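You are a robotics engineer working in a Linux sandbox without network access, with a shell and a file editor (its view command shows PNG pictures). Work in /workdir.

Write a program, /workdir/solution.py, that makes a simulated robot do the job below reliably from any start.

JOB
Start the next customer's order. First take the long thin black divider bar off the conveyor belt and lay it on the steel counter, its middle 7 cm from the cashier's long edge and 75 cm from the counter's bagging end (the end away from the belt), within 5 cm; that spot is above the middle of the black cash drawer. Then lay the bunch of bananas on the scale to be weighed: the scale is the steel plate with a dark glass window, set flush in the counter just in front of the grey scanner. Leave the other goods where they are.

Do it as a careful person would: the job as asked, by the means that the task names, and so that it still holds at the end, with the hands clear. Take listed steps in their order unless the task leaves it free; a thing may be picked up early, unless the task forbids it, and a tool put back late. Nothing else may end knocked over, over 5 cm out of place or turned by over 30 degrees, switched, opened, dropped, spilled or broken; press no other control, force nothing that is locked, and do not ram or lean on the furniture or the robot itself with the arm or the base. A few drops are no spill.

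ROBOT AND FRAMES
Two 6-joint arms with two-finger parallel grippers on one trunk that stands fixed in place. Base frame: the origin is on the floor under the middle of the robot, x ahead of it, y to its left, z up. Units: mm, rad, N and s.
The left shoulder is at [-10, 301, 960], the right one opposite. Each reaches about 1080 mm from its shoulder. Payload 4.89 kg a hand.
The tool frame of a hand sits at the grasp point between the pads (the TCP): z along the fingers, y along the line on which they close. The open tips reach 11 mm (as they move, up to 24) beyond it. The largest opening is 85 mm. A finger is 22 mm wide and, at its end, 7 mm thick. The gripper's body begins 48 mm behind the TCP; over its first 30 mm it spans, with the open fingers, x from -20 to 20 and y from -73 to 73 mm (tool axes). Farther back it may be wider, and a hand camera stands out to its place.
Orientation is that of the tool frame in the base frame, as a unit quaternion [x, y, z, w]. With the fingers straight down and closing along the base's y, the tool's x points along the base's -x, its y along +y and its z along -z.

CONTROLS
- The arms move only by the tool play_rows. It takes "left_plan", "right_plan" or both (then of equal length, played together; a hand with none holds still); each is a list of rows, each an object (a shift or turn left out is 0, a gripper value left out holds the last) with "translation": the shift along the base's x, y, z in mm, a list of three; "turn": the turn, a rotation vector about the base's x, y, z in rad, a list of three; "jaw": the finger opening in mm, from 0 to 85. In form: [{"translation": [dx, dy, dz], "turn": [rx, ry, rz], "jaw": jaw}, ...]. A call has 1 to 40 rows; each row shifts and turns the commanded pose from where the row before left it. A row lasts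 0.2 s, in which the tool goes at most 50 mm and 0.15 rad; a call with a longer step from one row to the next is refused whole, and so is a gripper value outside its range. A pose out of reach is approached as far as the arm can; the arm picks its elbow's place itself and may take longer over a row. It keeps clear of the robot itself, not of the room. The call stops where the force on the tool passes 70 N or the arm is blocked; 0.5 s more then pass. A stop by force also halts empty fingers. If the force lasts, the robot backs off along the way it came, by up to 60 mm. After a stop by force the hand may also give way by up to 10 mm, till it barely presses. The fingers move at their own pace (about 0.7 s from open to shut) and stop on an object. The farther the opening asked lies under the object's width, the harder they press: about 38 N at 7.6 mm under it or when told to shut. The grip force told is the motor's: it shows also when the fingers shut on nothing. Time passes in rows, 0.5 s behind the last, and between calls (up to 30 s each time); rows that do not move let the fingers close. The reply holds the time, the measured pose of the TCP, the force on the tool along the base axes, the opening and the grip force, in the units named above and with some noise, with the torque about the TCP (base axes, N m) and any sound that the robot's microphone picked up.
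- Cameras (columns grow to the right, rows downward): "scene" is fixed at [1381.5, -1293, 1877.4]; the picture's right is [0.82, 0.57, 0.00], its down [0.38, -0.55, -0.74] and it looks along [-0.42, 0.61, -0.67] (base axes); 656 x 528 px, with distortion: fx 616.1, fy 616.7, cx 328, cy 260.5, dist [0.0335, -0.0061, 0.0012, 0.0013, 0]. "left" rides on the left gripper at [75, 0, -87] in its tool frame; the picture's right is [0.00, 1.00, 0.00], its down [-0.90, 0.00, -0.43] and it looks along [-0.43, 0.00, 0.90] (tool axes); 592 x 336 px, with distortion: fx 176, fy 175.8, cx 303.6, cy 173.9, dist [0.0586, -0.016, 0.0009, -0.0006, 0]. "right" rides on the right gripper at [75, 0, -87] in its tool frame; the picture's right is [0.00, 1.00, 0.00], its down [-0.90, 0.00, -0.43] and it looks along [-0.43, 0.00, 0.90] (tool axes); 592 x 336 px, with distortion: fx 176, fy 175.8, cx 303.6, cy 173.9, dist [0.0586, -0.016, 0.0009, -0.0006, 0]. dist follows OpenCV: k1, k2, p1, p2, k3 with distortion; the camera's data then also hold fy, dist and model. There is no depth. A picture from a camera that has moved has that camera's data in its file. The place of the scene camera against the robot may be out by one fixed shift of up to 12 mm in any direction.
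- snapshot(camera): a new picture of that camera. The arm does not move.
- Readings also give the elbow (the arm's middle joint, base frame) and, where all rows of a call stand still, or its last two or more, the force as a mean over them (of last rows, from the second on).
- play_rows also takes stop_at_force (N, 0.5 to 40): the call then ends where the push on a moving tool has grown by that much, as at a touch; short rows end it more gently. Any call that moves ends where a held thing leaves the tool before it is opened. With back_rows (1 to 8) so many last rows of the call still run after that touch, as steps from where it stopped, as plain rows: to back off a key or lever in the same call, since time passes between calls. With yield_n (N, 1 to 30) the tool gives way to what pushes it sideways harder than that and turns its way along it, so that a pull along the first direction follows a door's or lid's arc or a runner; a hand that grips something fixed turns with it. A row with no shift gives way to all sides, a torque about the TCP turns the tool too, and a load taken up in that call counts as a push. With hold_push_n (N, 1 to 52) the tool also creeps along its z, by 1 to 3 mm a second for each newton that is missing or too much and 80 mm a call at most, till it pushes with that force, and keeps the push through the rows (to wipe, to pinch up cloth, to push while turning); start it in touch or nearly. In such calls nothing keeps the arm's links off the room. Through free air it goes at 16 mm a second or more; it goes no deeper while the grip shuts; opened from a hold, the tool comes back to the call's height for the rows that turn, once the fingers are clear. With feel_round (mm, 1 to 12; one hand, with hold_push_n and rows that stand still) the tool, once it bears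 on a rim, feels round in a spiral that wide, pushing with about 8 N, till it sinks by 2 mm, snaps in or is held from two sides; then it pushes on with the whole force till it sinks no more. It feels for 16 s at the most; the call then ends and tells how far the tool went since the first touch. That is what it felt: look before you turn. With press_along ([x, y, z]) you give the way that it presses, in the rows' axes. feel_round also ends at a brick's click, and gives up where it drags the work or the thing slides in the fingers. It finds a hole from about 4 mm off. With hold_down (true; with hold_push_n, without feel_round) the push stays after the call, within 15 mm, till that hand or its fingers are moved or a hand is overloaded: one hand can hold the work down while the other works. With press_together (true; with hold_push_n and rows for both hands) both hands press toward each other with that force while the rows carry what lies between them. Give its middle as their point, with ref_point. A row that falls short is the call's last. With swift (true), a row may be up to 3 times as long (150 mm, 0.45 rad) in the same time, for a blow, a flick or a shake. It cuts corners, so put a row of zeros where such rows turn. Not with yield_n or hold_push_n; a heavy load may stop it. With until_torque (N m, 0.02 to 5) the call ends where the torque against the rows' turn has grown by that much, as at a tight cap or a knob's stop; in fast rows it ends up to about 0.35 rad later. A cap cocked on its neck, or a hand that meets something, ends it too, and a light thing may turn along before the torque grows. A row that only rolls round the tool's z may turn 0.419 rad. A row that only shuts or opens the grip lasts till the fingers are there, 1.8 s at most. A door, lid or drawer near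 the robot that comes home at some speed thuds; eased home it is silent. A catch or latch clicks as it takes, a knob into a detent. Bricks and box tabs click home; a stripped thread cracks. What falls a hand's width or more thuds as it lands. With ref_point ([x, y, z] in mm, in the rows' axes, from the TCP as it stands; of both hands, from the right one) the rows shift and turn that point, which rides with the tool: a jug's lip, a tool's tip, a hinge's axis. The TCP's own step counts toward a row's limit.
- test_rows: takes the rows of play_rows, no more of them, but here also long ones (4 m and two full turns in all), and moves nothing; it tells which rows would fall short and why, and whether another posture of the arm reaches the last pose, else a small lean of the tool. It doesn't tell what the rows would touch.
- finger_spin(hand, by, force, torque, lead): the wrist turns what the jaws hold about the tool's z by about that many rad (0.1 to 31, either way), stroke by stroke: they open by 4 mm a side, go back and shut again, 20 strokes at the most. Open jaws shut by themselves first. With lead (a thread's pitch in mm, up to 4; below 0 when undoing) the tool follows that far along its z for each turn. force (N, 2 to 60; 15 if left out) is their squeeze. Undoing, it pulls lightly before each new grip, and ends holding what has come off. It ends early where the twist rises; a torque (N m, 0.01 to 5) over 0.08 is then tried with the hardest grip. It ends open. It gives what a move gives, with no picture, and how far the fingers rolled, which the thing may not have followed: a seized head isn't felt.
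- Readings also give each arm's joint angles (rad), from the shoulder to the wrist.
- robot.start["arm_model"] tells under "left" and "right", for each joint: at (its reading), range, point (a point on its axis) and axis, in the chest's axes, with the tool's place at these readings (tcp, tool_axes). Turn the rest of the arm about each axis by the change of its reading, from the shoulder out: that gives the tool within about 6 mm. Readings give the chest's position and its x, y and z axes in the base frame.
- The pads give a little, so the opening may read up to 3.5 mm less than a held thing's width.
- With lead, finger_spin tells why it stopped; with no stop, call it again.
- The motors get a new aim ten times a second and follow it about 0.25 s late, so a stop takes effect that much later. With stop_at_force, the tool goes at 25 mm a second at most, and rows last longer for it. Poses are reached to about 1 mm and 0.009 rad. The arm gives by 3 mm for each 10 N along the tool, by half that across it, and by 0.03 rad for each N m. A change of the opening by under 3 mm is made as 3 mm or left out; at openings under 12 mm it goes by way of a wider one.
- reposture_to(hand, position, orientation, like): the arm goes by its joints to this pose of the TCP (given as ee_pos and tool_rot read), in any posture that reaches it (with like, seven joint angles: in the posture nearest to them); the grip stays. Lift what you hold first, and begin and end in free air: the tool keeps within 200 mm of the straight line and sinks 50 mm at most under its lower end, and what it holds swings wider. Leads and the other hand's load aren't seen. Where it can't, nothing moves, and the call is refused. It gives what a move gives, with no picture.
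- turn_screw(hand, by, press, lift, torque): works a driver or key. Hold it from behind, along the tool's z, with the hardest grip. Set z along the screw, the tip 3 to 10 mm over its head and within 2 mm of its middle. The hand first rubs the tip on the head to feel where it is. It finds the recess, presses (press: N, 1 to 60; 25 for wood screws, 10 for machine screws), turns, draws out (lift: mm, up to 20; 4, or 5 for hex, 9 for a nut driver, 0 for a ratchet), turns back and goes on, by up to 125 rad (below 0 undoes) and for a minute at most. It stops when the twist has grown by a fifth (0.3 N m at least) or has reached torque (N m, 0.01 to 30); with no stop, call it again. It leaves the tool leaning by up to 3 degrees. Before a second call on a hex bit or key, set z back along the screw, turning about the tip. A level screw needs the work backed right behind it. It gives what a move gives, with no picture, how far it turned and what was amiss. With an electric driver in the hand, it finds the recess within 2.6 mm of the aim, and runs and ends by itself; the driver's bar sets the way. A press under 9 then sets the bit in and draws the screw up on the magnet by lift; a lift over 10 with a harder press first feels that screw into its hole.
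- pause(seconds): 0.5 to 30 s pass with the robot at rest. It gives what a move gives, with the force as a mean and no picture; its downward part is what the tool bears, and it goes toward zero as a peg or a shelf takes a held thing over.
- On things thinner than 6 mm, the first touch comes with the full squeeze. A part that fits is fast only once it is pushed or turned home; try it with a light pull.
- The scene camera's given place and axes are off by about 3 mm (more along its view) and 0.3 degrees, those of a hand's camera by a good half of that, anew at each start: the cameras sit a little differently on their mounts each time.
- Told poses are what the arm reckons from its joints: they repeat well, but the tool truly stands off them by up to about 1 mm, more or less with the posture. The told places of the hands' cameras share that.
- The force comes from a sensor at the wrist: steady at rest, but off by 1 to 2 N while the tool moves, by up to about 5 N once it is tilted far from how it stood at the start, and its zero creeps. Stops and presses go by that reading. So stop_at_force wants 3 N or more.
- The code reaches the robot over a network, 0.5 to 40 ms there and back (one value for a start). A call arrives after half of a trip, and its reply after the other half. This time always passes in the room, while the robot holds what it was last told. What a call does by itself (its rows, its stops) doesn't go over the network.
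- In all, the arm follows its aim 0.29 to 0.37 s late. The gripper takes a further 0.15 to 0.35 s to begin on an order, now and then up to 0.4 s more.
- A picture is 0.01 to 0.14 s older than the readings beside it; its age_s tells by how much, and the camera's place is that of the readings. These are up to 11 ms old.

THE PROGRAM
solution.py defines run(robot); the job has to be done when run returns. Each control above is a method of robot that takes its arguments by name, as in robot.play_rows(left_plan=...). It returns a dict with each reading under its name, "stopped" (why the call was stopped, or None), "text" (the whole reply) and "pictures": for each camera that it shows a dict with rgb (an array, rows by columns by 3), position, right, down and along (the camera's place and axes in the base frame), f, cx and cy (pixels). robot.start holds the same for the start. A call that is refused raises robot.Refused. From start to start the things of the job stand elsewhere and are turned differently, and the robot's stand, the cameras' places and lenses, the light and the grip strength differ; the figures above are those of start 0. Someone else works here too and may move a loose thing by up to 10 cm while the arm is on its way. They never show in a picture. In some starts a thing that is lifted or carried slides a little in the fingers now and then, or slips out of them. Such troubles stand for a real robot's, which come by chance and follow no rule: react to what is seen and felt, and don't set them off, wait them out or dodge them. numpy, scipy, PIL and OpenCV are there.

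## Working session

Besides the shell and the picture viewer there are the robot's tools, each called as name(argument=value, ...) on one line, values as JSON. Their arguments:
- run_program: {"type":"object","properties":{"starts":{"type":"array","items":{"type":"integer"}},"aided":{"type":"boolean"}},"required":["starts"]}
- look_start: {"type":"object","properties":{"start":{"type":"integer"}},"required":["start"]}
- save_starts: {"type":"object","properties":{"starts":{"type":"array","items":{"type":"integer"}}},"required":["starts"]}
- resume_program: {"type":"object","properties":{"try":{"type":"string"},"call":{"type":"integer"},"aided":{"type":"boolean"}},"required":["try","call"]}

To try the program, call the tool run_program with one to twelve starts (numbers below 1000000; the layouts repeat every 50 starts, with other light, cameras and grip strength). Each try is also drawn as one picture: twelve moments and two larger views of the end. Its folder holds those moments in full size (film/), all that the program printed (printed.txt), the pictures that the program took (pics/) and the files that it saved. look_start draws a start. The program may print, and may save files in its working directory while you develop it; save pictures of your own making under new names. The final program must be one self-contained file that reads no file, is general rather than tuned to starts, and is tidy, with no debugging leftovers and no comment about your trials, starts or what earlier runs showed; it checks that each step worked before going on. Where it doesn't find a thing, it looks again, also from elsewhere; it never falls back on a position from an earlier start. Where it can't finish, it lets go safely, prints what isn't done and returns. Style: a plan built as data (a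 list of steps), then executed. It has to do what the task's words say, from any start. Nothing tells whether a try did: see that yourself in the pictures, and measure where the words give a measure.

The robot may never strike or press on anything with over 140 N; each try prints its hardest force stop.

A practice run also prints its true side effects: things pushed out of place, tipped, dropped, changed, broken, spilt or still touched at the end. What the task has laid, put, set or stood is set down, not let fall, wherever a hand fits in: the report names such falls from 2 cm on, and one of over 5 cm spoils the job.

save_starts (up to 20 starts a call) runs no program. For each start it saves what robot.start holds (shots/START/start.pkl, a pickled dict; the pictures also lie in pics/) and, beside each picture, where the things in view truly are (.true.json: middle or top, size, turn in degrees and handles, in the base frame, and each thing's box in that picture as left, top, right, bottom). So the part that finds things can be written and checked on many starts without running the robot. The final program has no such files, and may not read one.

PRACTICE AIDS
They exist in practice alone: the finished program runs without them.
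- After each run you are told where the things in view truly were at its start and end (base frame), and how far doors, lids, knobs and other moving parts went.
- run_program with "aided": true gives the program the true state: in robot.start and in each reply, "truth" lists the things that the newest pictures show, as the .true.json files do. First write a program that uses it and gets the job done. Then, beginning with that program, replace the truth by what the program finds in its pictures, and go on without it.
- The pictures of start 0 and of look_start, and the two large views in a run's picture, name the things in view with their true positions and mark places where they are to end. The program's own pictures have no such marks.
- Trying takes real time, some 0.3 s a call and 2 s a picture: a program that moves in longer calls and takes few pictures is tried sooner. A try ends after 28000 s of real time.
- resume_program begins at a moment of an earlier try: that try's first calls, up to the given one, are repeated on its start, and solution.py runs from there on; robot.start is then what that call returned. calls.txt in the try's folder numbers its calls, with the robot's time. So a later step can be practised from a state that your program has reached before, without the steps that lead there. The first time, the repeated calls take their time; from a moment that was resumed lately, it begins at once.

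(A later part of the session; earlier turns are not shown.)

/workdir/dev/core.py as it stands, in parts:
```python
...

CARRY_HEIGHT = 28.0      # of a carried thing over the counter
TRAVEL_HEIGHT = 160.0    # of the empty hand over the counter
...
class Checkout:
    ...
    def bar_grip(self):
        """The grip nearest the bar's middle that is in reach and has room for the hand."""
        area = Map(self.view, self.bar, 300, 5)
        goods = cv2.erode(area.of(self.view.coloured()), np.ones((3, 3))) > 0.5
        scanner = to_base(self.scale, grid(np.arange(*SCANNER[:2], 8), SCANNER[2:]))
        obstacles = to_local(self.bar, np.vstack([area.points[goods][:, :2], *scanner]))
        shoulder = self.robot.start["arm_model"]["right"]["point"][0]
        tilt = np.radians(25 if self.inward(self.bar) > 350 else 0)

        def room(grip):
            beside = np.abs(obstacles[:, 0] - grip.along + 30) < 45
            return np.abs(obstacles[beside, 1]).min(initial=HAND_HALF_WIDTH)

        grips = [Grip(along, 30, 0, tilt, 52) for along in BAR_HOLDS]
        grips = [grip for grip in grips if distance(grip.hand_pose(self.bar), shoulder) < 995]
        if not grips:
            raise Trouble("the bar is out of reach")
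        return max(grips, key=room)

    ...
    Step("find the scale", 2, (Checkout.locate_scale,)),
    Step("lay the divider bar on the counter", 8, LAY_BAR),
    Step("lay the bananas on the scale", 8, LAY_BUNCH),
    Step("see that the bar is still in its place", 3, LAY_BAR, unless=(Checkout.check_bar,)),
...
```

run_program(starts=[30,31,32,33,2021,2101,2215,2328,2429,2504])

```text
start 30: the program ran to its end; ended at 133 s after 70 calls; force stops 0; side effects: none; picture: runs/028_start30/film.png
truly, at the start (base frame, mm): lane divider bar middle [988.0, -593.0, 884.0], turned 162.0 degrees; front strip top [485.0, 0.0, 870.0], turned -90.0 degrees; bunch of bananas middle [543.0, -208.0, 903.0], turned -85.0 degrees; scale top [810.0, -417.0, 870.0], turned -90.0 degrees; crumpled receipt middle [521.0, -700.0, 885.0], turned -90.0 degrees; grey bank card middle [665.0, -110.0, 870.0], turned -96.0 degrees; scale platter middle [816.0, -418.0, 864.0], slid to 0.0 (shut 0.0, open 8.0); tomato soup can middle [770.0, 90.0, 920.0], turned -65.0 degrees; blue gift card middle [705.0, -245.0, 870.0], turned -70.0 degrees; tomato soup can middle [800.0, -10.0, 920.0], turned -110.0 degrees; baked beans can middle [750.0, 180.0, 925.0], turned -90.0 degrees; sweet corn can middle [790.0, -110.0, 925.0], turned -85.0 degrees; coupon slip middle [845.0, -245.0, 870.0], its own corners [[811.0, -198.0, 870.0], [795.0, -274.0, 870.0], [878.0, -292.0, 870.0], [895.0, -216.0, 870.0]], 100% lying open
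truly, at the end (base frame, mm): lane divider bar middle [430.0, 5.0, 884.0], turned 90.0 degrees; front strip top [485.0, 0.0, 870.0], turned -90.0 degrees; bunch of bananas middle [821.0, -419.0, 903.0], turned -153.0 degrees; scale top [810.0, -417.0, 870.0], turned -90.0 degrees; grey bank card middle [665.0, -110.0, 870.0], turned -96.0 degrees; cash drawer middle [477.0, 6.0, 752.0], slid to 0.0 (shut 0.0, open 310.0); tomato soup can middle [770.0, 90.0, 920.0], turned -65.0 degrees; baked beans can middle [750.0, 180.0, 925.0], turned -90.0 degrees; tomato soup can middle [800.0, -10.0, 920.0], turned -110.0 degrees; sweet corn can middle [790.0, -110.0, 925.0], turned -85.0 degrees
truly, parts that move: scale platter slides from 0 (shut) to 8 (open) mm: 0 at the start, 0 to 0.3 on the way, 0.3 at the end; lane light switch turns from -12 (shut) to 12 (open) degrees: 12 at the start, 12 to 12 on the way, 12 at the end; belt switch turns from -12 (shut) to 12 (open) degrees: -12 at the start, -12 to -12 on the way, -12 at the end; till power switch turns from -12 (shut) to 12 (open) degrees: 12 at the start, 12 to 12 on the way, 12 at the end; cash drawer slides from 0 (shut) to 310 (open) mm: 0 at the start, 0 to 0 on the way, 0 at the end; number four key slides from 0 (shut) to 3 (open) mm: -0 at the start, -0 to -0 on the way, -0 at the end; enter key slides from 0 (shut) to 3 (open) mm: -0 at the start, -0 to -0 on the way, -0 at the end; number seven key slides from 0 (shut) to 3 (open) mm: -0 at the start, -0 to -0 on the way, -0 at the end
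done: measure the counter
done: find the scale
done: lay the divider bar on the counter
done: lay the bananas on the scale
done: see that the bar is still in its place

start 31: the program ran to its end; ended at 138 s after 73 calls; force stops 0; side effects: none; picture: runs/028_start31/film.png
truly, at the start (base frame, mm): lane divider bar middle [988.0, -593.0, 884.0], turned 162.0 degrees; front strip top [485.0, 0.0, 870.0], turned -90.0 degrees; bunch of bananas middle [557.0, -184.0, 903.0], turned -95.0 degrees; scale top [810.0, -417.0, 870.0], turned -90.0 degrees; grey bank card middle [665.0, -110.0, 870.0], turned -96.0 degrees; tomato soup can middle [770.0, 90.0, 920.0], turned -65.0 degrees; baked beans can middle [750.0, 180.0, 925.0], turned -90.0 degrees; tomato soup can middle [800.0, -10.0, 920.0], turned -110.0 degrees; sweet corn can middle [790.0, -110.0, 925.0], turned -85.0 degrees; crumpled receipt middle [521.0, -700.0, 885.0], turned -90.0 degrees; blue gift card middle [705.0, -245.0, 870.0], turned -70.0 degrees; macaroni box middle [900.0, 120.0, 960.0], turned -82.0 degrees; raisin box middle [920.0, -10.0, 935.0], turned -96.0 degrees; twenty dollar bill middle [665.0, 350.0, 870.0], its own corners [[627.0, 425.0, 870.0], [638.0, 270.0, 870.0], [703.0, 274.0, 870.0], [693.0, 430.0, 870.0]], 100% lying open; fifty dollar bill middle [748.0, 335.0, 870.0], its own corners [[719.0, 414.0, 870.0], [711.0, 259.0, 870.0], [777.0, 255.0, 870.0], [785.0, 411.0, 870.0]], 100% lying open; cookie box middle [890.0, 260.0, 955.0], turned -93.0 degrees
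truly, at the end (base frame, mm): lane divider bar middle [428.0, 1.0, 884.0], turned 90.0 degrees; front strip top [485.0, 0.0, 870.0], turned -90.0 degrees; bunch of bananas middle [823.0, -423.0, 903.0], turned -152.0 degrees; scale top [810.0, -417.0, 870.0], turned -90.0 degrees; grey bank card middle [665.0, -110.0, 870.0], turned -96.0 degrees; cash drawer middle [477.0, 6.0, 752.0], slid to 0.0 (shut 0.0, open 310.0); tomato soup can middle [770.0, 90.0, 920.0], turned -65.0 degrees; baked beans can middle [750.0, 180.0, 925.0], turned -90.0 degrees; tomato soup can middle [800.0, -10.0, 920.0], turned -110.0 degrees; sweet corn can middle [790.0, -110.0, 925.0], turned -85.0 degrees
truly, parts that move: lane light switch turns from -12 (shut) to 12 (open) degrees: 12 at the start, 12 to 12 on the way, 12 at the end; belt switch turns from -12 (shut) to 12 (open) degrees: -12 at the start, -12 to -12 on the way, -12 at the end; scale platter slides from 0 (shut) to 8 (open) mm: 0 at the start, 0 to 0.3 on the way, 0.3 at the end; cash drawer slides from 0 (shut) to 310 (open) mm: 0 at the start, 0 to 0 on the way, 0 at the end; number zero key slides from 0 (shut) to 3 (open) mm: -0 at the start, -0 to -0 on the way, -0 at the end; number one key slides from 0 (shut) to 3 (open) mm: -0 at the start, -0 to -0 on the way, -0 at the end; number four key slides from 0 (shut) to 3 (open) mm: -0 at the start, -0 to -0 on the way, -0 at the end; number seven key slides from 0 (shut) to 3 (open) mm: -0 at the start, -0 to -0 on the way, -0 at the end
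done: measure the counter
done: find the scale
done: lay the divider bar on the counter
done: lay the bananas on the scale
done: see that the bar is still in its place

start 32: the program ran to its end; ended at 177 s after 98 calls; force stops 0; side effects: none; picture: runs/028_start32/film.png
truly, at the start (base frame, mm): lane divider bar middle [1088.0, -593.0, 884.0], turned 162.0 degrees; front strip top [585.0, 0.0, 870.0], turned -90.0 degrees; bunch of bananas middle [660.0, -210.0, 903.0], turned -90.0 degrees; scale top [910.0, -417.0, 870.0], turned -90.0 degrees; crumpled receipt middle [621.0, -700.0, 885.0], turned -90.0 degrees; grey bank card middle [765.0, -110.0, 870.0], turned -96.0 degrees; tomato soup can middle [870.0, 90.0, 920.0], turned -65.0 degrees; baked beans can middle [850.0, 180.0, 925.0], turned -90.0 degrees; tomato soup can middle [900.0, -10.0, 920.0], turned -110.0 degrees; sweet corn can middle [890.0, -110.0, 925.0], turned -85.0 degrees; blue gift card middle [805.0, -245.0, 870.0], turned -70.0 degrees; twenty dollar bill middle [765.0, 350.0, 870.0], its own corners [[727.0, 426.0, 870.0], [738.0, 270.0, 870.0], [803.0, 274.0, 870.0], [792.0, 430.0, 870.0]], 100% lying open; scale platter middle [916.0, -417.0, 864.0], slid to 0.0 (shut 0.0, open 8.0)
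truly, at the end (base frame, mm): lane divider bar middle [524.0, 5.0, 884.0], turned 90.0 degrees; front strip top [585.0, 0.0, 870.0], turned -90.0 degrees; bunch of bananas middle [922.0, -417.0, 903.0], turned -153.0 degrees; scale top [910.0, -417.0, 870.0], turned -90.0 degrees; grey bank card middle [765.0, -110.0, 870.0], turned -96.0 degrees; cash drawer middle [577.0, 6.0, 752.0], slid to 0.0 (shut 0.0, open 310.0); tomato soup can middle [870.0, 90.0, 920.0], turned -65.0 degrees; baked beans can middle [850.0, 180.0, 925.0], turned -90.0 degrees; tomato soup can middle [900.0, -10.0, 920.0], turned -110.0 degrees; sweet corn can middle [890.0, -110.0, 925.0], turned -85.0 degrees
truly, parts that move: scale platter slides from 0 (shut) to 8 (open) mm: 0 at the start, 0 to 0.3 on the way, 0.3 at the end; lane light switch turns from -12 (shut) to 12 (open) degrees: 12 at the start, 12 to 12 on the way, 12 at the end; belt switch turns from -12 (shut) to 12 (open) degrees: -12 at the start, -12 to -12 on the way, -12 at the end; till power switch turns from -12 (shut) to 12 (open) degrees: 12 at the start, 12 to 12 on the way, 12 at the end; number zero key slides from 0 (shut) to 3 (open) mm: -0 at the start, -0 to -0 on the way, -0 at the end; number one key slides from 0 (shut) to 3 (open) mm: -0 at the start, -0 to -0 on the way, -0 at the end; cash drawer slides from 0 (shut) to 310 (open) mm: 0 at the start, 0 to 0 on the way, 0 at the end; double zero key slides from 0 (shut) to 3 (open) mm: -0 at the start, -0 to -0 on the way, -0 at the end
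done: measure the counter
done: find the scale
done: lay the divider bar on the counter
lay the bananas on the scale: it slipped as the fingers closed
done: lay the bananas on the scale
done: see that the bar is still in its place

start 33: the program ran to its end; ended at 198 s after 117 calls; force stops 0; side effects: none; picture: runs/028_start33/film.png
truly, at the start (base frame, mm): lane divider bar middle [1038.0, -643.0, 884.0], turned 162.0 degrees; front strip top [535.0, -50.0, 870.0], turned -90.0 degrees; bunch of bananas middle [610.0, -260.0, 903.0], turned -90.0 degrees; scale top [860.0, -467.0, 870.0], turned -90.0 degrees; lane light switch middle [421.0, -554.0, 766.0], turned to 12.0 degrees (shut -12.0, open 12.0); belt switch middle [421.0, -468.0, 764.0], turned to -12.0 degrees (shut -12.0, open 12.0); till power switch middle [421.0, -382.0, 766.0], turned to 12.0 degrees (shut -12.0, open 12.0); crumpled receipt middle [571.0, -750.0, 885.0], turned -90.0 degrees; grey bank card middle [715.0, -160.0, 870.0], turned -96.0 degrees; cash drawer middle [527.0, -44.0, 752.0], slid to 0.0 (shut 0.0, open 310.0); ink pad middle [335.0, -840.0, 878.0], turned 0.0 degrees; tomato soup can middle [820.0, 40.0, 920.0], turned -65.0 degrees; baked beans can middle [800.0, 130.0, 925.0], turned -90.0 degrees; tomato soup can middle [850.0, -60.0, 920.0], turned -110.0 degrees; sweet corn can middle [840.0, -160.0, 925.0], turned -85.0 degrees
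truly, at the end (base frame, mm): lane divider bar middle [477.0, -46.0, 884.0], turned 90.0 degrees; front strip top [535.0, -50.0, 870.0], turned -90.0 degrees; bunch of bananas middle [867.0, -471.0, 903.0], turned -153.0 degrees; scale top [860.0, -467.0, 870.0], turned -90.0 degrees; grey bank card middle [715.0, -160.0, 870.0], turned -96.0 degrees; cash drawer middle [527.0, -44.0, 752.0], slid to 0.0 (shut 0.0, open 310.0); tomato soup can middle [820.0, 40.0, 920.0], turned -65.0 degrees; baked beans can middle [800.0, 130.0, 925.0], turned -90.0 degrees; tomato soup can middle [850.0, -60.0, 920.0], turned -110.0 degrees; sweet corn can middle [840.0, -160.0, 925.0], turned -85.0 degrees
truly, parts that move: lane light switch turns from -12 (shut) to 12 (open) degrees: 12 at the start, 12 to 12 on the way, 12 at the end; belt switch turns from -12 (shut) to 12 (open) degrees: -12 at the start, -12 to -12 on the way, -12 at the end; till power switch turns from -12 (shut) to 12 (open) degrees: 12 at the start, 12 to 12 on the way, 12 at the end; cash drawer slides from 0 (shut) to 310 (open) mm: 0 at the start, 0 to 0 on the way, 0 at the end; scale platter slides from 0 (shut) to 8 (open) mm: 0 at the start, 0 to 0.3 on the way, 0.3 at the end; number zero key slides from 0 (shut) to 3 (open) mm: -0 at the start, -0 to -0 on the way, -0 at the end; number one key slides from 0 (shut) to 3 (open) mm: -0 at the start, -0 to -0 on the way, -0 at the end; double zero key slides from 0 (shut) to 3 (open) mm: -0 at the start, -0 to -0 on the way, -0 at the end
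done: measure the counter
done: find the scale
done: lay the divider bar on the counter
lay the bananas on the scale: it slipped as the fingers closed
lay the bananas on the scale: it slipped as the fingers closed
done: lay the bananas on the scale
done: see that the bar is still in its place

start 2021: the program ran to its end; ended at 122 s after 71 calls; force stops 0; side effects: none; picture: runs/028_start2021/film.png
truly, at the start (base frame, mm): lane divider bar middle [988.0, -593.0, 884.0], turned 162.0 degrees; front strip top [485.0, 0.0, 870.0], turned -90.0 degrees; bunch of bananas middle [549.0, -220.0, 903.0], turned -179.0 degrees; scale top [810.0, -417.0, 870.0], turned -90.0 degrees; crumpled receipt middle [521.0, -700.0, 885.0], turned -90.0 degrees; grey bank card middle [665.0, -110.0, 870.0], turned -96.0 degrees; tomato soup can middle [770.0, 90.0, 920.0], turned -65.0 degrees; baked beans can middle [750.0, 180.0, 925.0], turned -90.0 degrees; blue gift card middle [705.0, -245.0, 870.0], turned -70.0 degrees; tomato soup can middle [800.0, -10.0, 920.0], turned -110.0 degrees; sweet corn can middle [790.0, -110.0, 925.0], turned -85.0 degrees; scale platter middle [816.0, -417.0, 864.0], slid to 0.0 (shut 0.0, open 8.0)
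truly, at the end (base frame, mm): lane divider bar middle [428.0, 7.0, 884.0], turned 91.0 degrees; front strip top [485.0, 0.0, 870.0], turned -90.0 degrees; bunch of bananas middle [824.0, -420.0, 903.0], turned 177.0 degrees; scale top [810.0, -417.0, 870.0], turned -90.0 degrees; grey bank card middle [665.0, -110.0, 870.0], turned -96.0 degrees; cash drawer middle [477.0, 6.0, 752.0], slid to 0.0 (shut 0.0, open 310.0); tomato soup can middle [770.0, 90.0, 920.0], turned -65.0 degrees; baked beans can middle [750.0, 180.0, 925.0], turned -90.0 degrees; tomato soup can middle [800.0, -10.0, 920.0], turned -110.0 degrees; sweet corn can middle [790.0, -110.0, 925.0], turned -85.0 degrees
truly, parts that move: scale platter slides from 0 (shut) to 8 (open) mm: 0 at the start, 0 to 0.3 on the way, 0.3 at the end; belt switch turns from -12 (shut) to 12 (open) degrees: -12 at the start, -12 to -12 on the way, -12 at the end; lane light switch turns from -12 (shut) to 12 (open) degrees: 12 at the start, 12 to 12 on the way, 12 at the end; till power switch turns from -12 (shut) to 12 (open) degrees: 12 at the start, 12 to 12 on the way, 12 at the end; number zero key slides from 0 (shut) to 3 (open) mm: -0 at the start, -0 to -0 on the way, -0 at the end; number one key slides from 0 (shut) to 3 (open) mm: -0 at the start, -0 to -0 on the way, -0 at the end; number four key slides from 0 (shut) to 3 (open) mm: -0 at the start, -0 to -0 on the way, -0 at the end; cash drawer slides from 0 (shut) to 310 (open) mm: 0 at the start, 0 to 0 on the way, 0 at the end
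done: measure the counter
done: find the scale
done: lay the divider bar on the counter
done: lay the bananas on the scale
done: see that the bar is still in its place

start 2101: the program ran to its end; ended at 282 s after 169 calls; force stops 0; side effects: none; picture: runs/028_start2101/film.png
truly, at the start (base frame, mm): lane divider bar middle [1088.0, -593.0, 884.0], turned 162.0 degrees; front strip top [585.0, 0.0, 870.0], turned -90.0 degrees; bunch of bananas middle [672.0, -227.0, 903.0], turned -1.0 degrees; scale top [910.0, -417.0, 870.0], turned -90.0 degrees; belt switch middle [471.0, -418.0, 764.0], turned to -12.0 degrees (shut -12.0, open 12.0); lane light switch middle [471.0, -504.0, 766.0], turned to 12.0 degrees (shut -12.0, open 12.0); till power switch middle [471.0, -332.0, 766.0], turned to 12.0 degrees (shut -12.0, open 12.0); crumpled receipt middle [621.0, -700.0, 885.0], turned -90.0 degrees; grey bank card middle [765.0, -110.0, 870.0], turned -96.0 degrees; cash drawer middle [577.0, 6.0, 752.0], slid to 0.0 (shut 0.0, open 310.0)
truly, at the end (base frame, mm): lane divider bar middle [524.0, 4.0, 884.0], turned 90.0 degrees; front strip top [585.0, 0.0, 870.0], turned -90.0 degrees; bunch of bananas middle [917.0, -422.0, 903.0], turned -153.0 degrees; scale top [910.0, -417.0, 870.0], turned -90.0 degrees; grey bank card middle [765.0, -110.0, 870.0], turned -96.0 degrees; cash drawer middle [577.0, 6.0, 752.0], slid to 0.0 (shut 0.0, open 310.0); tomato soup can middle [870.0, 90.0, 920.0], turned -65.0 degrees; baked beans can middle [850.0, 180.0, 925.0], turned -90.0 degrees; tomato soup can middle [900.0, -10.0, 920.0], turned -110.0 degrees; sweet corn can middle [890.0, -110.0, 925.0], turned -85.0 degrees
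truly, parts that move: belt switch turns from -12 (shut) to 12 (open) degrees: -12 at the start, -12 to -12 on the way, -12 at the end; lane light switch turns from -12 (shut) to 12 (open) degrees: 12 at the start, 12 to 12 on the way, 12 at the end; till power switch turns from -12 (shut) to 12 (open) degrees: 12 at the start, 12 to 12 on the way, 12 at the end; cash drawer slides from 0 (shut) to 310 (open) mm: 0 at the start, 0 to 0 on the way, 0 at the end; scale platter slides from 0 (shut) to 8 (open) mm: 0 at the start, 0 to 0.3 on the way, 0.3 at the end; number zero key slides from 0 (shut) to 3 (open) mm: -0 at the start, -0 to -0 on the way, -0 at the end; number one key slides from 0 (shut) to 3 (open) mm: -0 at the start, -0 to -0 on the way, -0 at the end; double zero key slides from 0 (shut) to 3 (open) mm: -0 at the start, -0 to -0 on the way, -0 at the end
done: measure the counter
done: find the scale
lay the divider bar on the counter: stopped in row 5 (right hand): the held thing left the tool; the commanded pose is now the measured one
lay the divider bar on the counter: stopped in row 11 (right hand): the held thing left the tool; the commanded pose is now the measured one
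lay the divider bar on the counter: stopped in row 13 (right hand): the held thing left the tool; the commanded pose is now the measured one
lay the divider bar on the counter: stopped in row 5 (right hand): the held thing left the tool; the commanded pose is now the measured one
lay the divider bar on the counter: stopped in row 6 (right hand): the held thing left the tool; the commanded pose is now the measured one
done: lay the divider bar on the counter
done: lay the bananas on the scale
done: see that the bar is still in its place

start 2215: the program ran to its end; ended at 123 s after 70 calls; force stops 0; side effects: none; picture: runs/028_start2215/film.png
truly, at the start (base frame, mm): lane divider bar middle [988.0, -593.0, 884.0], turned 162.0 degrees; front strip top [485.0, 0.0, 870.0], turned -90.0 degrees; bunch of bananas middle [552.0, -228.0, 903.0], turned 176.0 degrees; scale top [810.0, -417.0, 870.0], turned -90.0 degrees; grey bank card middle [665.0, -110.0, 870.0], turned -96.0 degrees; crumpled receipt middle [521.0, -700.0, 885.0], turned -90.0 degrees; tomato soup can middle [770.0, 90.0, 920.0], turned -65.0 degrees; baked beans can middle [750.0, 180.0, 925.0], turned -90.0 degrees; tomato soup can middle [800.0, -10.0, 920.0], turned -110.0 degrees; cash drawer middle [477.0, 6.0, 752.0], slid to 0.0 (shut 0.0, open 310.0); sweet corn can middle [790.0, -110.0, 925.0], turned -85.0 degrees; blue gift card middle [705.0, -245.0, 870.0], turned -70.0 degrees
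truly, at the end (base frame, mm): lane divider bar middle [430.0, 6.0, 884.0], turned 90.0 degrees; front strip top [485.0, 0.0, 870.0], turned -90.0 degrees; bunch of bananas middle [820.0, -421.0, 903.0], turned 179.0 degrees; scale top [810.0, -417.0, 870.0], turned -90.0 degrees; grey bank card middle [665.0, -110.0, 870.0], turned -96.0 degrees; cash drawer middle [477.0, 6.0, 752.0], slid to 0.0 (shut 0.0, open 310.0); tomato soup can middle [770.0, 90.0, 920.0], turned -65.0 degrees; baked beans can middle [750.0, 180.0, 925.0], turned -90.0 degrees; tomato soup can middle [800.0, -10.0, 920.0], turned -110.0 degrees; sweet corn can middle [790.0, -110.0, 925.0], turned -85.0 degrees
truly, parts that move: cash drawer slides from 0 (shut) to 310 (open) mm: 0 at the start, 0 to 0 on the way, 0 at the end; lane light switch turns from -12 (shut) to 12 (open) degrees: 12 at the start, 12 to 12 on the way, 12 at the end; belt switch turns from -12 (shut) to 12 (open) degrees: -12 at the start, -12 to -12 on the way, -12 at the end; till power switch turns from -12 (shut) to 12 (open) degrees: 12 at the start, 12 to 12 on the way, 12 at the end; scale platter slides from 0 (shut) to 8 (open) mm: 0 at the start, 0 to 0.3 on the way, 0.3 at the end; number zero key slides from 0 (shut) to 3 (open) mm: -0 at the start, -0 to -0 on the way, -0 at the end; number one key slides from 0 (shut) to 3 (open) mm: -0 at the start, -0 to -0 on the way, -0 at the end; number four key slides from 0 (shut) to 3 (open) mm: -0 at the start, -0 to -0 on the way, -0 at the end
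done: measure the counter
done: find the scale
done: lay the divider bar on the counter
done: lay the bananas on the scale
done: see that the bar is still in its place

start 2328: the program ran to its end; ended at 183 s after 109 calls; force stops 0; side effects: none; picture: runs/028_start2328/film.png
truly, at the start (base frame, mm): lane divider bar middle [1038.0, -643.0, 884.0], turned 162.0 degrees; front strip top [535.0, -50.0, 870.0], turned -90.0 degrees; bunch of bananas middle [605.0, -238.0, 903.0], turned 86.0 degrees; scale top [860.0, -467.0, 870.0], turned -90.0 degrees; crumpled receipt middle [571.0, -750.0, 885.0], turned -90.0 degrees; grey bank card middle [715.0, -160.0, 870.0], turned -96.0 degrees; cash drawer middle [527.0, -44.0, 752.0], slid to 0.0 (shut 0.0, open 310.0); tomato soup can middle [820.0, 40.0, 920.0], turned -65.0 degrees; blue gift card middle [755.0, -295.0, 870.0], turned -70.0 degrees; scale platter middle [866.0, -468.0, 864.0], slid to 0.0 (shut 0.0, open 8.0); baked beans can middle [800.0, 130.0, 925.0], turned -90.0 degrees; tomato soup can middle [850.0, -60.0, 920.0], turned -110.0 degrees; sweet corn can middle [840.0, -160.0, 925.0], turned -85.0 degrees; ink pad middle [335.0, -840.0, 878.0], turned 0.0 degrees
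truly, at the end (base frame, mm): lane divider bar middle [479.0, -46.0, 884.0], turned 90.0 degrees; front strip top [535.0, -50.0, 870.0], turned -90.0 degrees; bunch of bananas middle [865.0, -468.0, 903.0], turned 147.0 degrees; scale top [860.0, -467.0, 870.0], turned -90.0 degrees; grey bank card middle [715.0, -160.0, 870.0], turned -96.0 degrees; cash drawer middle [527.0, -44.0, 752.0], slid to 0.0 (shut 0.0, open 310.0); tomato soup can middle [820.0, 40.0, 920.0], turned -65.0 degrees; baked beans can middle [800.0, 130.0, 925.0], turned -90.0 degrees; tomato soup can middle [850.0, -60.0, 920.0], turned -110.0 degrees; sweet corn can middle [840.0, -160.0, 925.0], turned -85.0 degrees
truly, parts that move: cash drawer slides from 0 (shut) to 310 (open) mm: 0 at the start, 0 to 0 on the way, 0 at the end; scale platter slides from 0 (shut) to 8 (open) mm: 0 at the start, 0 to 0.3 on the way, 0.3 at the end; lane light switch turns from -12 (shut) to 12 (open) degrees: 12 at the start, 12 to 12 on the way, 12 at the end; belt switch turns from -12 (shut) to 12 (open) degrees: -12 at the start, -12 to -12 on the way, -12 at the end; till power switch turns from -12 (shut) to 12 (open) degrees: 12 at the start, 12 to 12 on the way, 12 at the end; number zero key slides from 0 (shut) to 3 (open) mm: -0 at the start, -0 to -0 on the way, -0 at the end; number one key slides from 0 (shut) to 3 (open) mm: -0 at the start, -0 to -0 on the way, -0 at the end; double zero key slides from 0 (shut) to 3 (open) mm: -0 at the start, -0 to -0 on the way, -0 at the end
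done: measure the counter
done: find the scale
done: lay the divider bar on the counter
lay the bananas on the scale: stopped in row 12 (right hand): the held thing left the tool; the commanded pose is now the measured one
done: lay the bananas on the scale
done: see that the bar is still in its place

start 2429: the program ran to its end; ended at 138 s after 73 calls; force stops 0; side effects: none; picture: runs/028_start2429/film.png
truly, at the start (base frame, mm): lane divider bar middle [1088.0, -593.0, 884.0], turned 162.0 degrees; front strip top [585.0, 0.0, 870.0], turned -90.0 degrees; bunch of bananas middle [643.0, -208.0, 903.0], turned -103.0 degrees; scale top [910.0, -417.0, 870.0], turned -90.0 degrees; crumpled receipt middle [621.0, -700.0, 885.0], turned -90.0 degrees; cash drawer middle [577.0, 6.0, 752.0], slid to 0.0 (shut 0.0, open 310.0); grey bank card middle [765.0, -110.0, 870.0], turned -96.0 degrees; lane light switch middle [471.0, -504.0, 766.0], turned to 12.0 degrees (shut -12.0, open 12.0); belt switch middle [471.0, -418.0, 764.0], turned to -12.0 degrees (shut -12.0, open 12.0); tomato soup can middle [870.0, 90.0, 920.0], turned -65.0 degrees; baked beans can middle [850.0, 180.0, 925.0], turned -90.0 degrees
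truly, at the end (base frame, mm): lane divider bar middle [525.0, 7.0, 884.0], turned 91.0 degrees; front strip top [585.0, 0.0, 870.0], turned -90.0 degrees; bunch of bananas middle [921.0, -419.0, 903.0], turned -153.0 degrees; scale top [910.0, -417.0, 870.0], turned -90.0 degrees; grey bank card middle [765.0, -110.0, 870.0], turned -96.0 degrees; cash drawer middle [577.0, 6.0, 752.0], slid to 0.0 (shut 0.0, open 310.0); tomato soup can middle [870.0, 90.0, 920.0], turned -65.0 degrees; baked beans can middle [850.0, 180.0, 925.0], turned -90.0 degrees; tomato soup can middle [900.0, -10.0, 920.0], turned -110.0 degrees; sweet corn can middle [890.0, -110.0, 925.0], turned -85.0 degrees
truly, parts that move: cash drawer slides from 0 (shut) to 310 (open) mm: 0 at the start, 0 to 0 on the way, 0 at the end; lane light switch turns from -12 (shut) to 12 (open) degrees: 12 at the start, 12 to 12 on the way, 12 at the end; belt switch turns from -12 (shut) to 12 (open) degrees: -12 at the start, -12 to -12 on the way, -12 at the end; scale platter slides from 0 (shut) to 8 (open) mm: 0 at the start, 0 to 0.3 on the way, 0.3 at the end; number zero key slides from 0 (shut) to 3 (open) mm: -0 at the start, -0 to -0 on the way, -0 at the end; number one key slides from 0 (shut) to 3 (open) mm: -0 at the start, -0 to -0 on the way, -0 at the end; number four key slides from 0 (shut) to 3 (open) mm: -0 at the start, -0 to -0 on the way, -0 at the end; enter key slides from 0 (shut) to 3 (open) mm: -0 at the start, -0 to -0 on the way, -0 at the end
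done: measure the counter
done: find the scale
done: lay the divider bar on the counter
done: lay the bananas on the scale
done: see that the bar is still in its place

start 2504: the program ran to its end; ended at 146 s after 76 calls; force stops 0; side effects: none; picture: runs/028_start2504/film.png
truly, at the start (base frame, mm): lane divider bar middle [1088.0, -593.0, 884.0], turned 162.0 degrees; front strip top [585.0, 0.0, 870.0], turned -90.0 degrees; bunch of bananas middle [661.0, -225.0, 903.0], turned -4.0 degrees; scale top [910.0, -417.0, 870.0], turned -90.0 degrees; grey bank card middle [765.0, -110.0, 870.0], turned -96.0 degrees; cash drawer middle [577.0, 6.0, 752.0], slid to 0.0 (shut 0.0, open 310.0); tomato soup can middle [870.0, 90.0, 920.0], turned -65.0 degrees; crumpled receipt middle [621.0, -700.0, 885.0], turned -90.0 degrees; baked beans can middle [850.0, 180.0, 925.0], turned -90.0 degrees; lane light switch middle [471.0, -504.0, 766.0], turned to 12.0 degrees (shut -12.0, open 12.0); tomato soup can middle [900.0, -10.0, 920.0], turned -110.0 degrees; sweet corn can middle [890.0, -110.0, 925.0], turned -85.0 degrees; till power switch middle [471.0, -332.0, 766.0], turned to 12.0 degrees (shut -12.0, open 12.0); blue gift card middle [805.0, -245.0, 870.0], turned -70.0 degrees; ink pad middle [385.0, -790.0, 878.0], turned 0.0 degrees; twenty dollar bill middle [765.0, 350.0, 870.0], its own corners [[727.0, 426.0, 870.0], [738.0, 270.0, 870.0], [803.0, 274.0, 870.0], [792.0, 430.0, 870.0]], 100% lying open
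truly, at the end (base frame, mm): lane divider bar middle [527.0, 2.0, 884.0], turned 90.0 degrees; front strip top [585.0, 0.0, 870.0], turned -90.0 degrees; bunch of bananas middle [922.0, -418.0, 903.0], turned -152.0 degrees; scale top [910.0, -417.0, 870.0], turned -90.0 degrees; grey bank card middle [765.0, -110.0, 870.0], turned -96.0 degrees; cash drawer middle [577.0, 6.0, 752.0], slid to 0.0 (shut 0.0, open 310.0); tomato soup can middle [870.0, 90.0, 920.0], turned -65.0 degrees; baked beans can middle [850.0, 180.0, 925.0], turned -90.0 degrees; tomato soup can middle [900.0, -10.0, 920.0], turned -110.0 degrees; sweet corn can middle [890.0, -110.0, 925.0], turned -85.0 degrees
truly, parts that move: cash drawer slides from 0 (shut) to 310 (open) mm: 0 at the start, 0 to 0 on the way, 0 at the end; lane light switch turns from -12 (shut) to 12 (open) degrees: 12 at the start, 12 to 12 on the way, 12 at the end; till power switch turns from -12 (shut) to 12 (open) degrees: 12 at the start, 12 to 12 on the way, 12 at the end; belt switch turns from -12 (shut) to 12 (open) degrees: -12 at the start, -12 to -12 on the way, -12 at the end; scale platter slides from 0 (shut) to 8 (open) mm: 0 at the start, 0 to 0.3 on the way, 0.3 at the end; number zero key slides from 0 (shut) to 3 (open) mm: -0 at the start, -0 to -0 on the way, -0 at the end; number one key slides from 0 (shut) to 3 (open) mm: -0 at the start, -0 to -0 on the way, -0 at the end; number two key slides from 0 (shut) to 3 (open) mm: -0 at the start, -0 to -0 on the way, -0 at the end
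done: measure the counter
done: find the scale
done: lay the divider bar on the counter
done: lay the bananas on the scale
done: see that the bar is still in its place
```

View /workdir/runs/028_start2101/film.png

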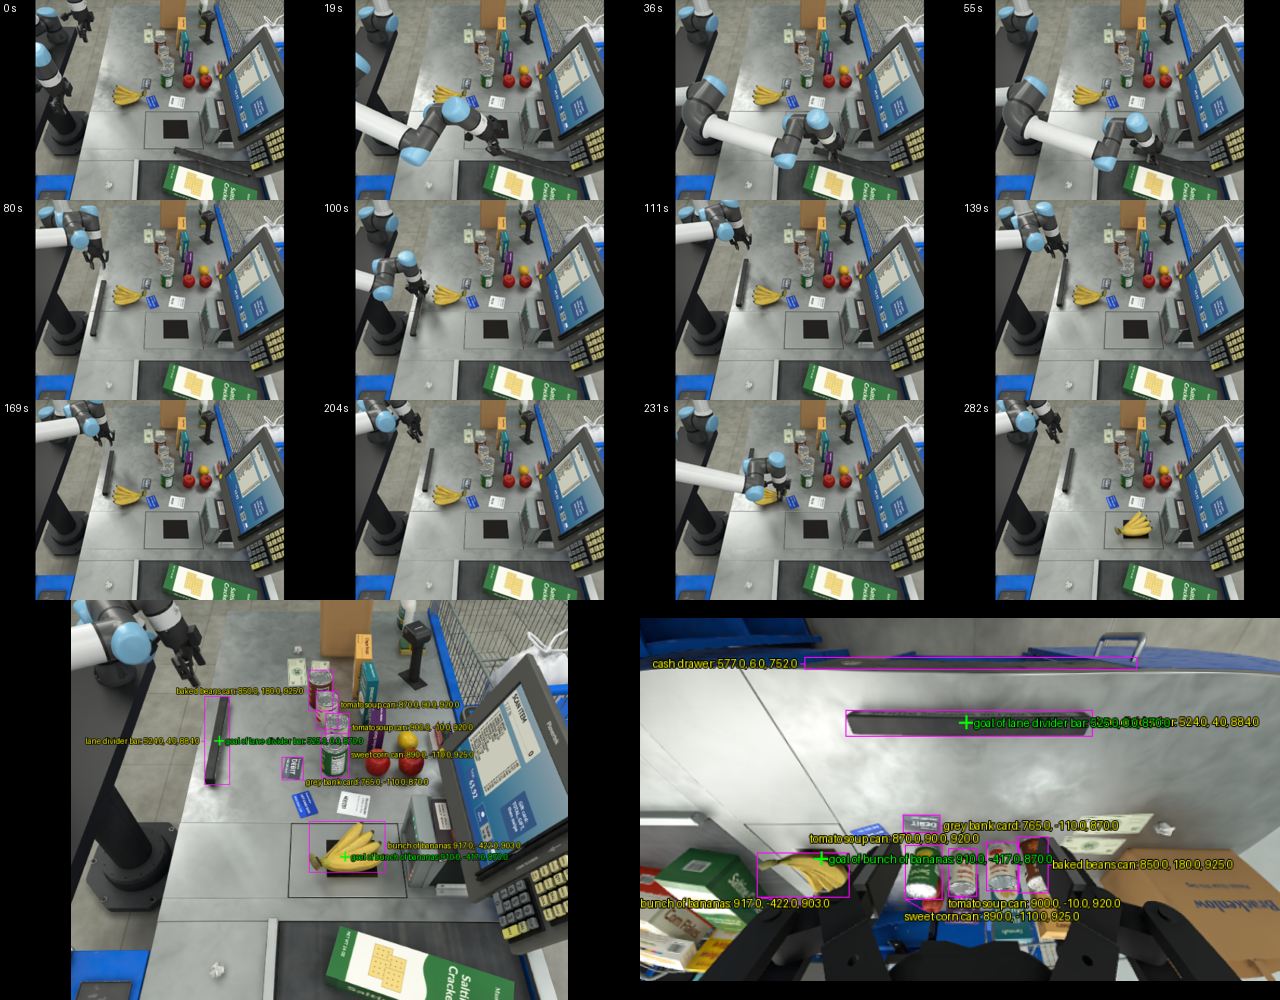

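```bash
cd /workdir && cp dev/core.py dev/core_v3.py && sed -i 's/CARRY_HEIGHT = 28.0 /CARRY_HEIGHT = 30.0 /; s/Grip(along, 30, 0, tilt, 52)/Grip(along, 28, 0, tilt, 52)/; s/counter", 8, LAY_BAR/counter", 16, LAY_BAR/; s/scale", 8, LAY_BUNCH/scale", 16, LAY_BUNCH/' dev/core.py && diff dev/core_v3.py dev/core.py | grep '^>' ; cp dev/core.py solution.py; md5sum solution.py
```

```text
> CARRY_HEIGHT = 30.0      # of a carried thing over the counter
>         grips = [Grip(along, 28, 0, tilt, 52) for along in BAR_HOLDS]
>     Step("lay the divider bar on the counter", 16, LAY_BAR),
>     Step("lay the bananas on the scale", 16, LAY_BUNCH),
a2770eac8def840238dbaec6b51c1ac8  solution.py
```

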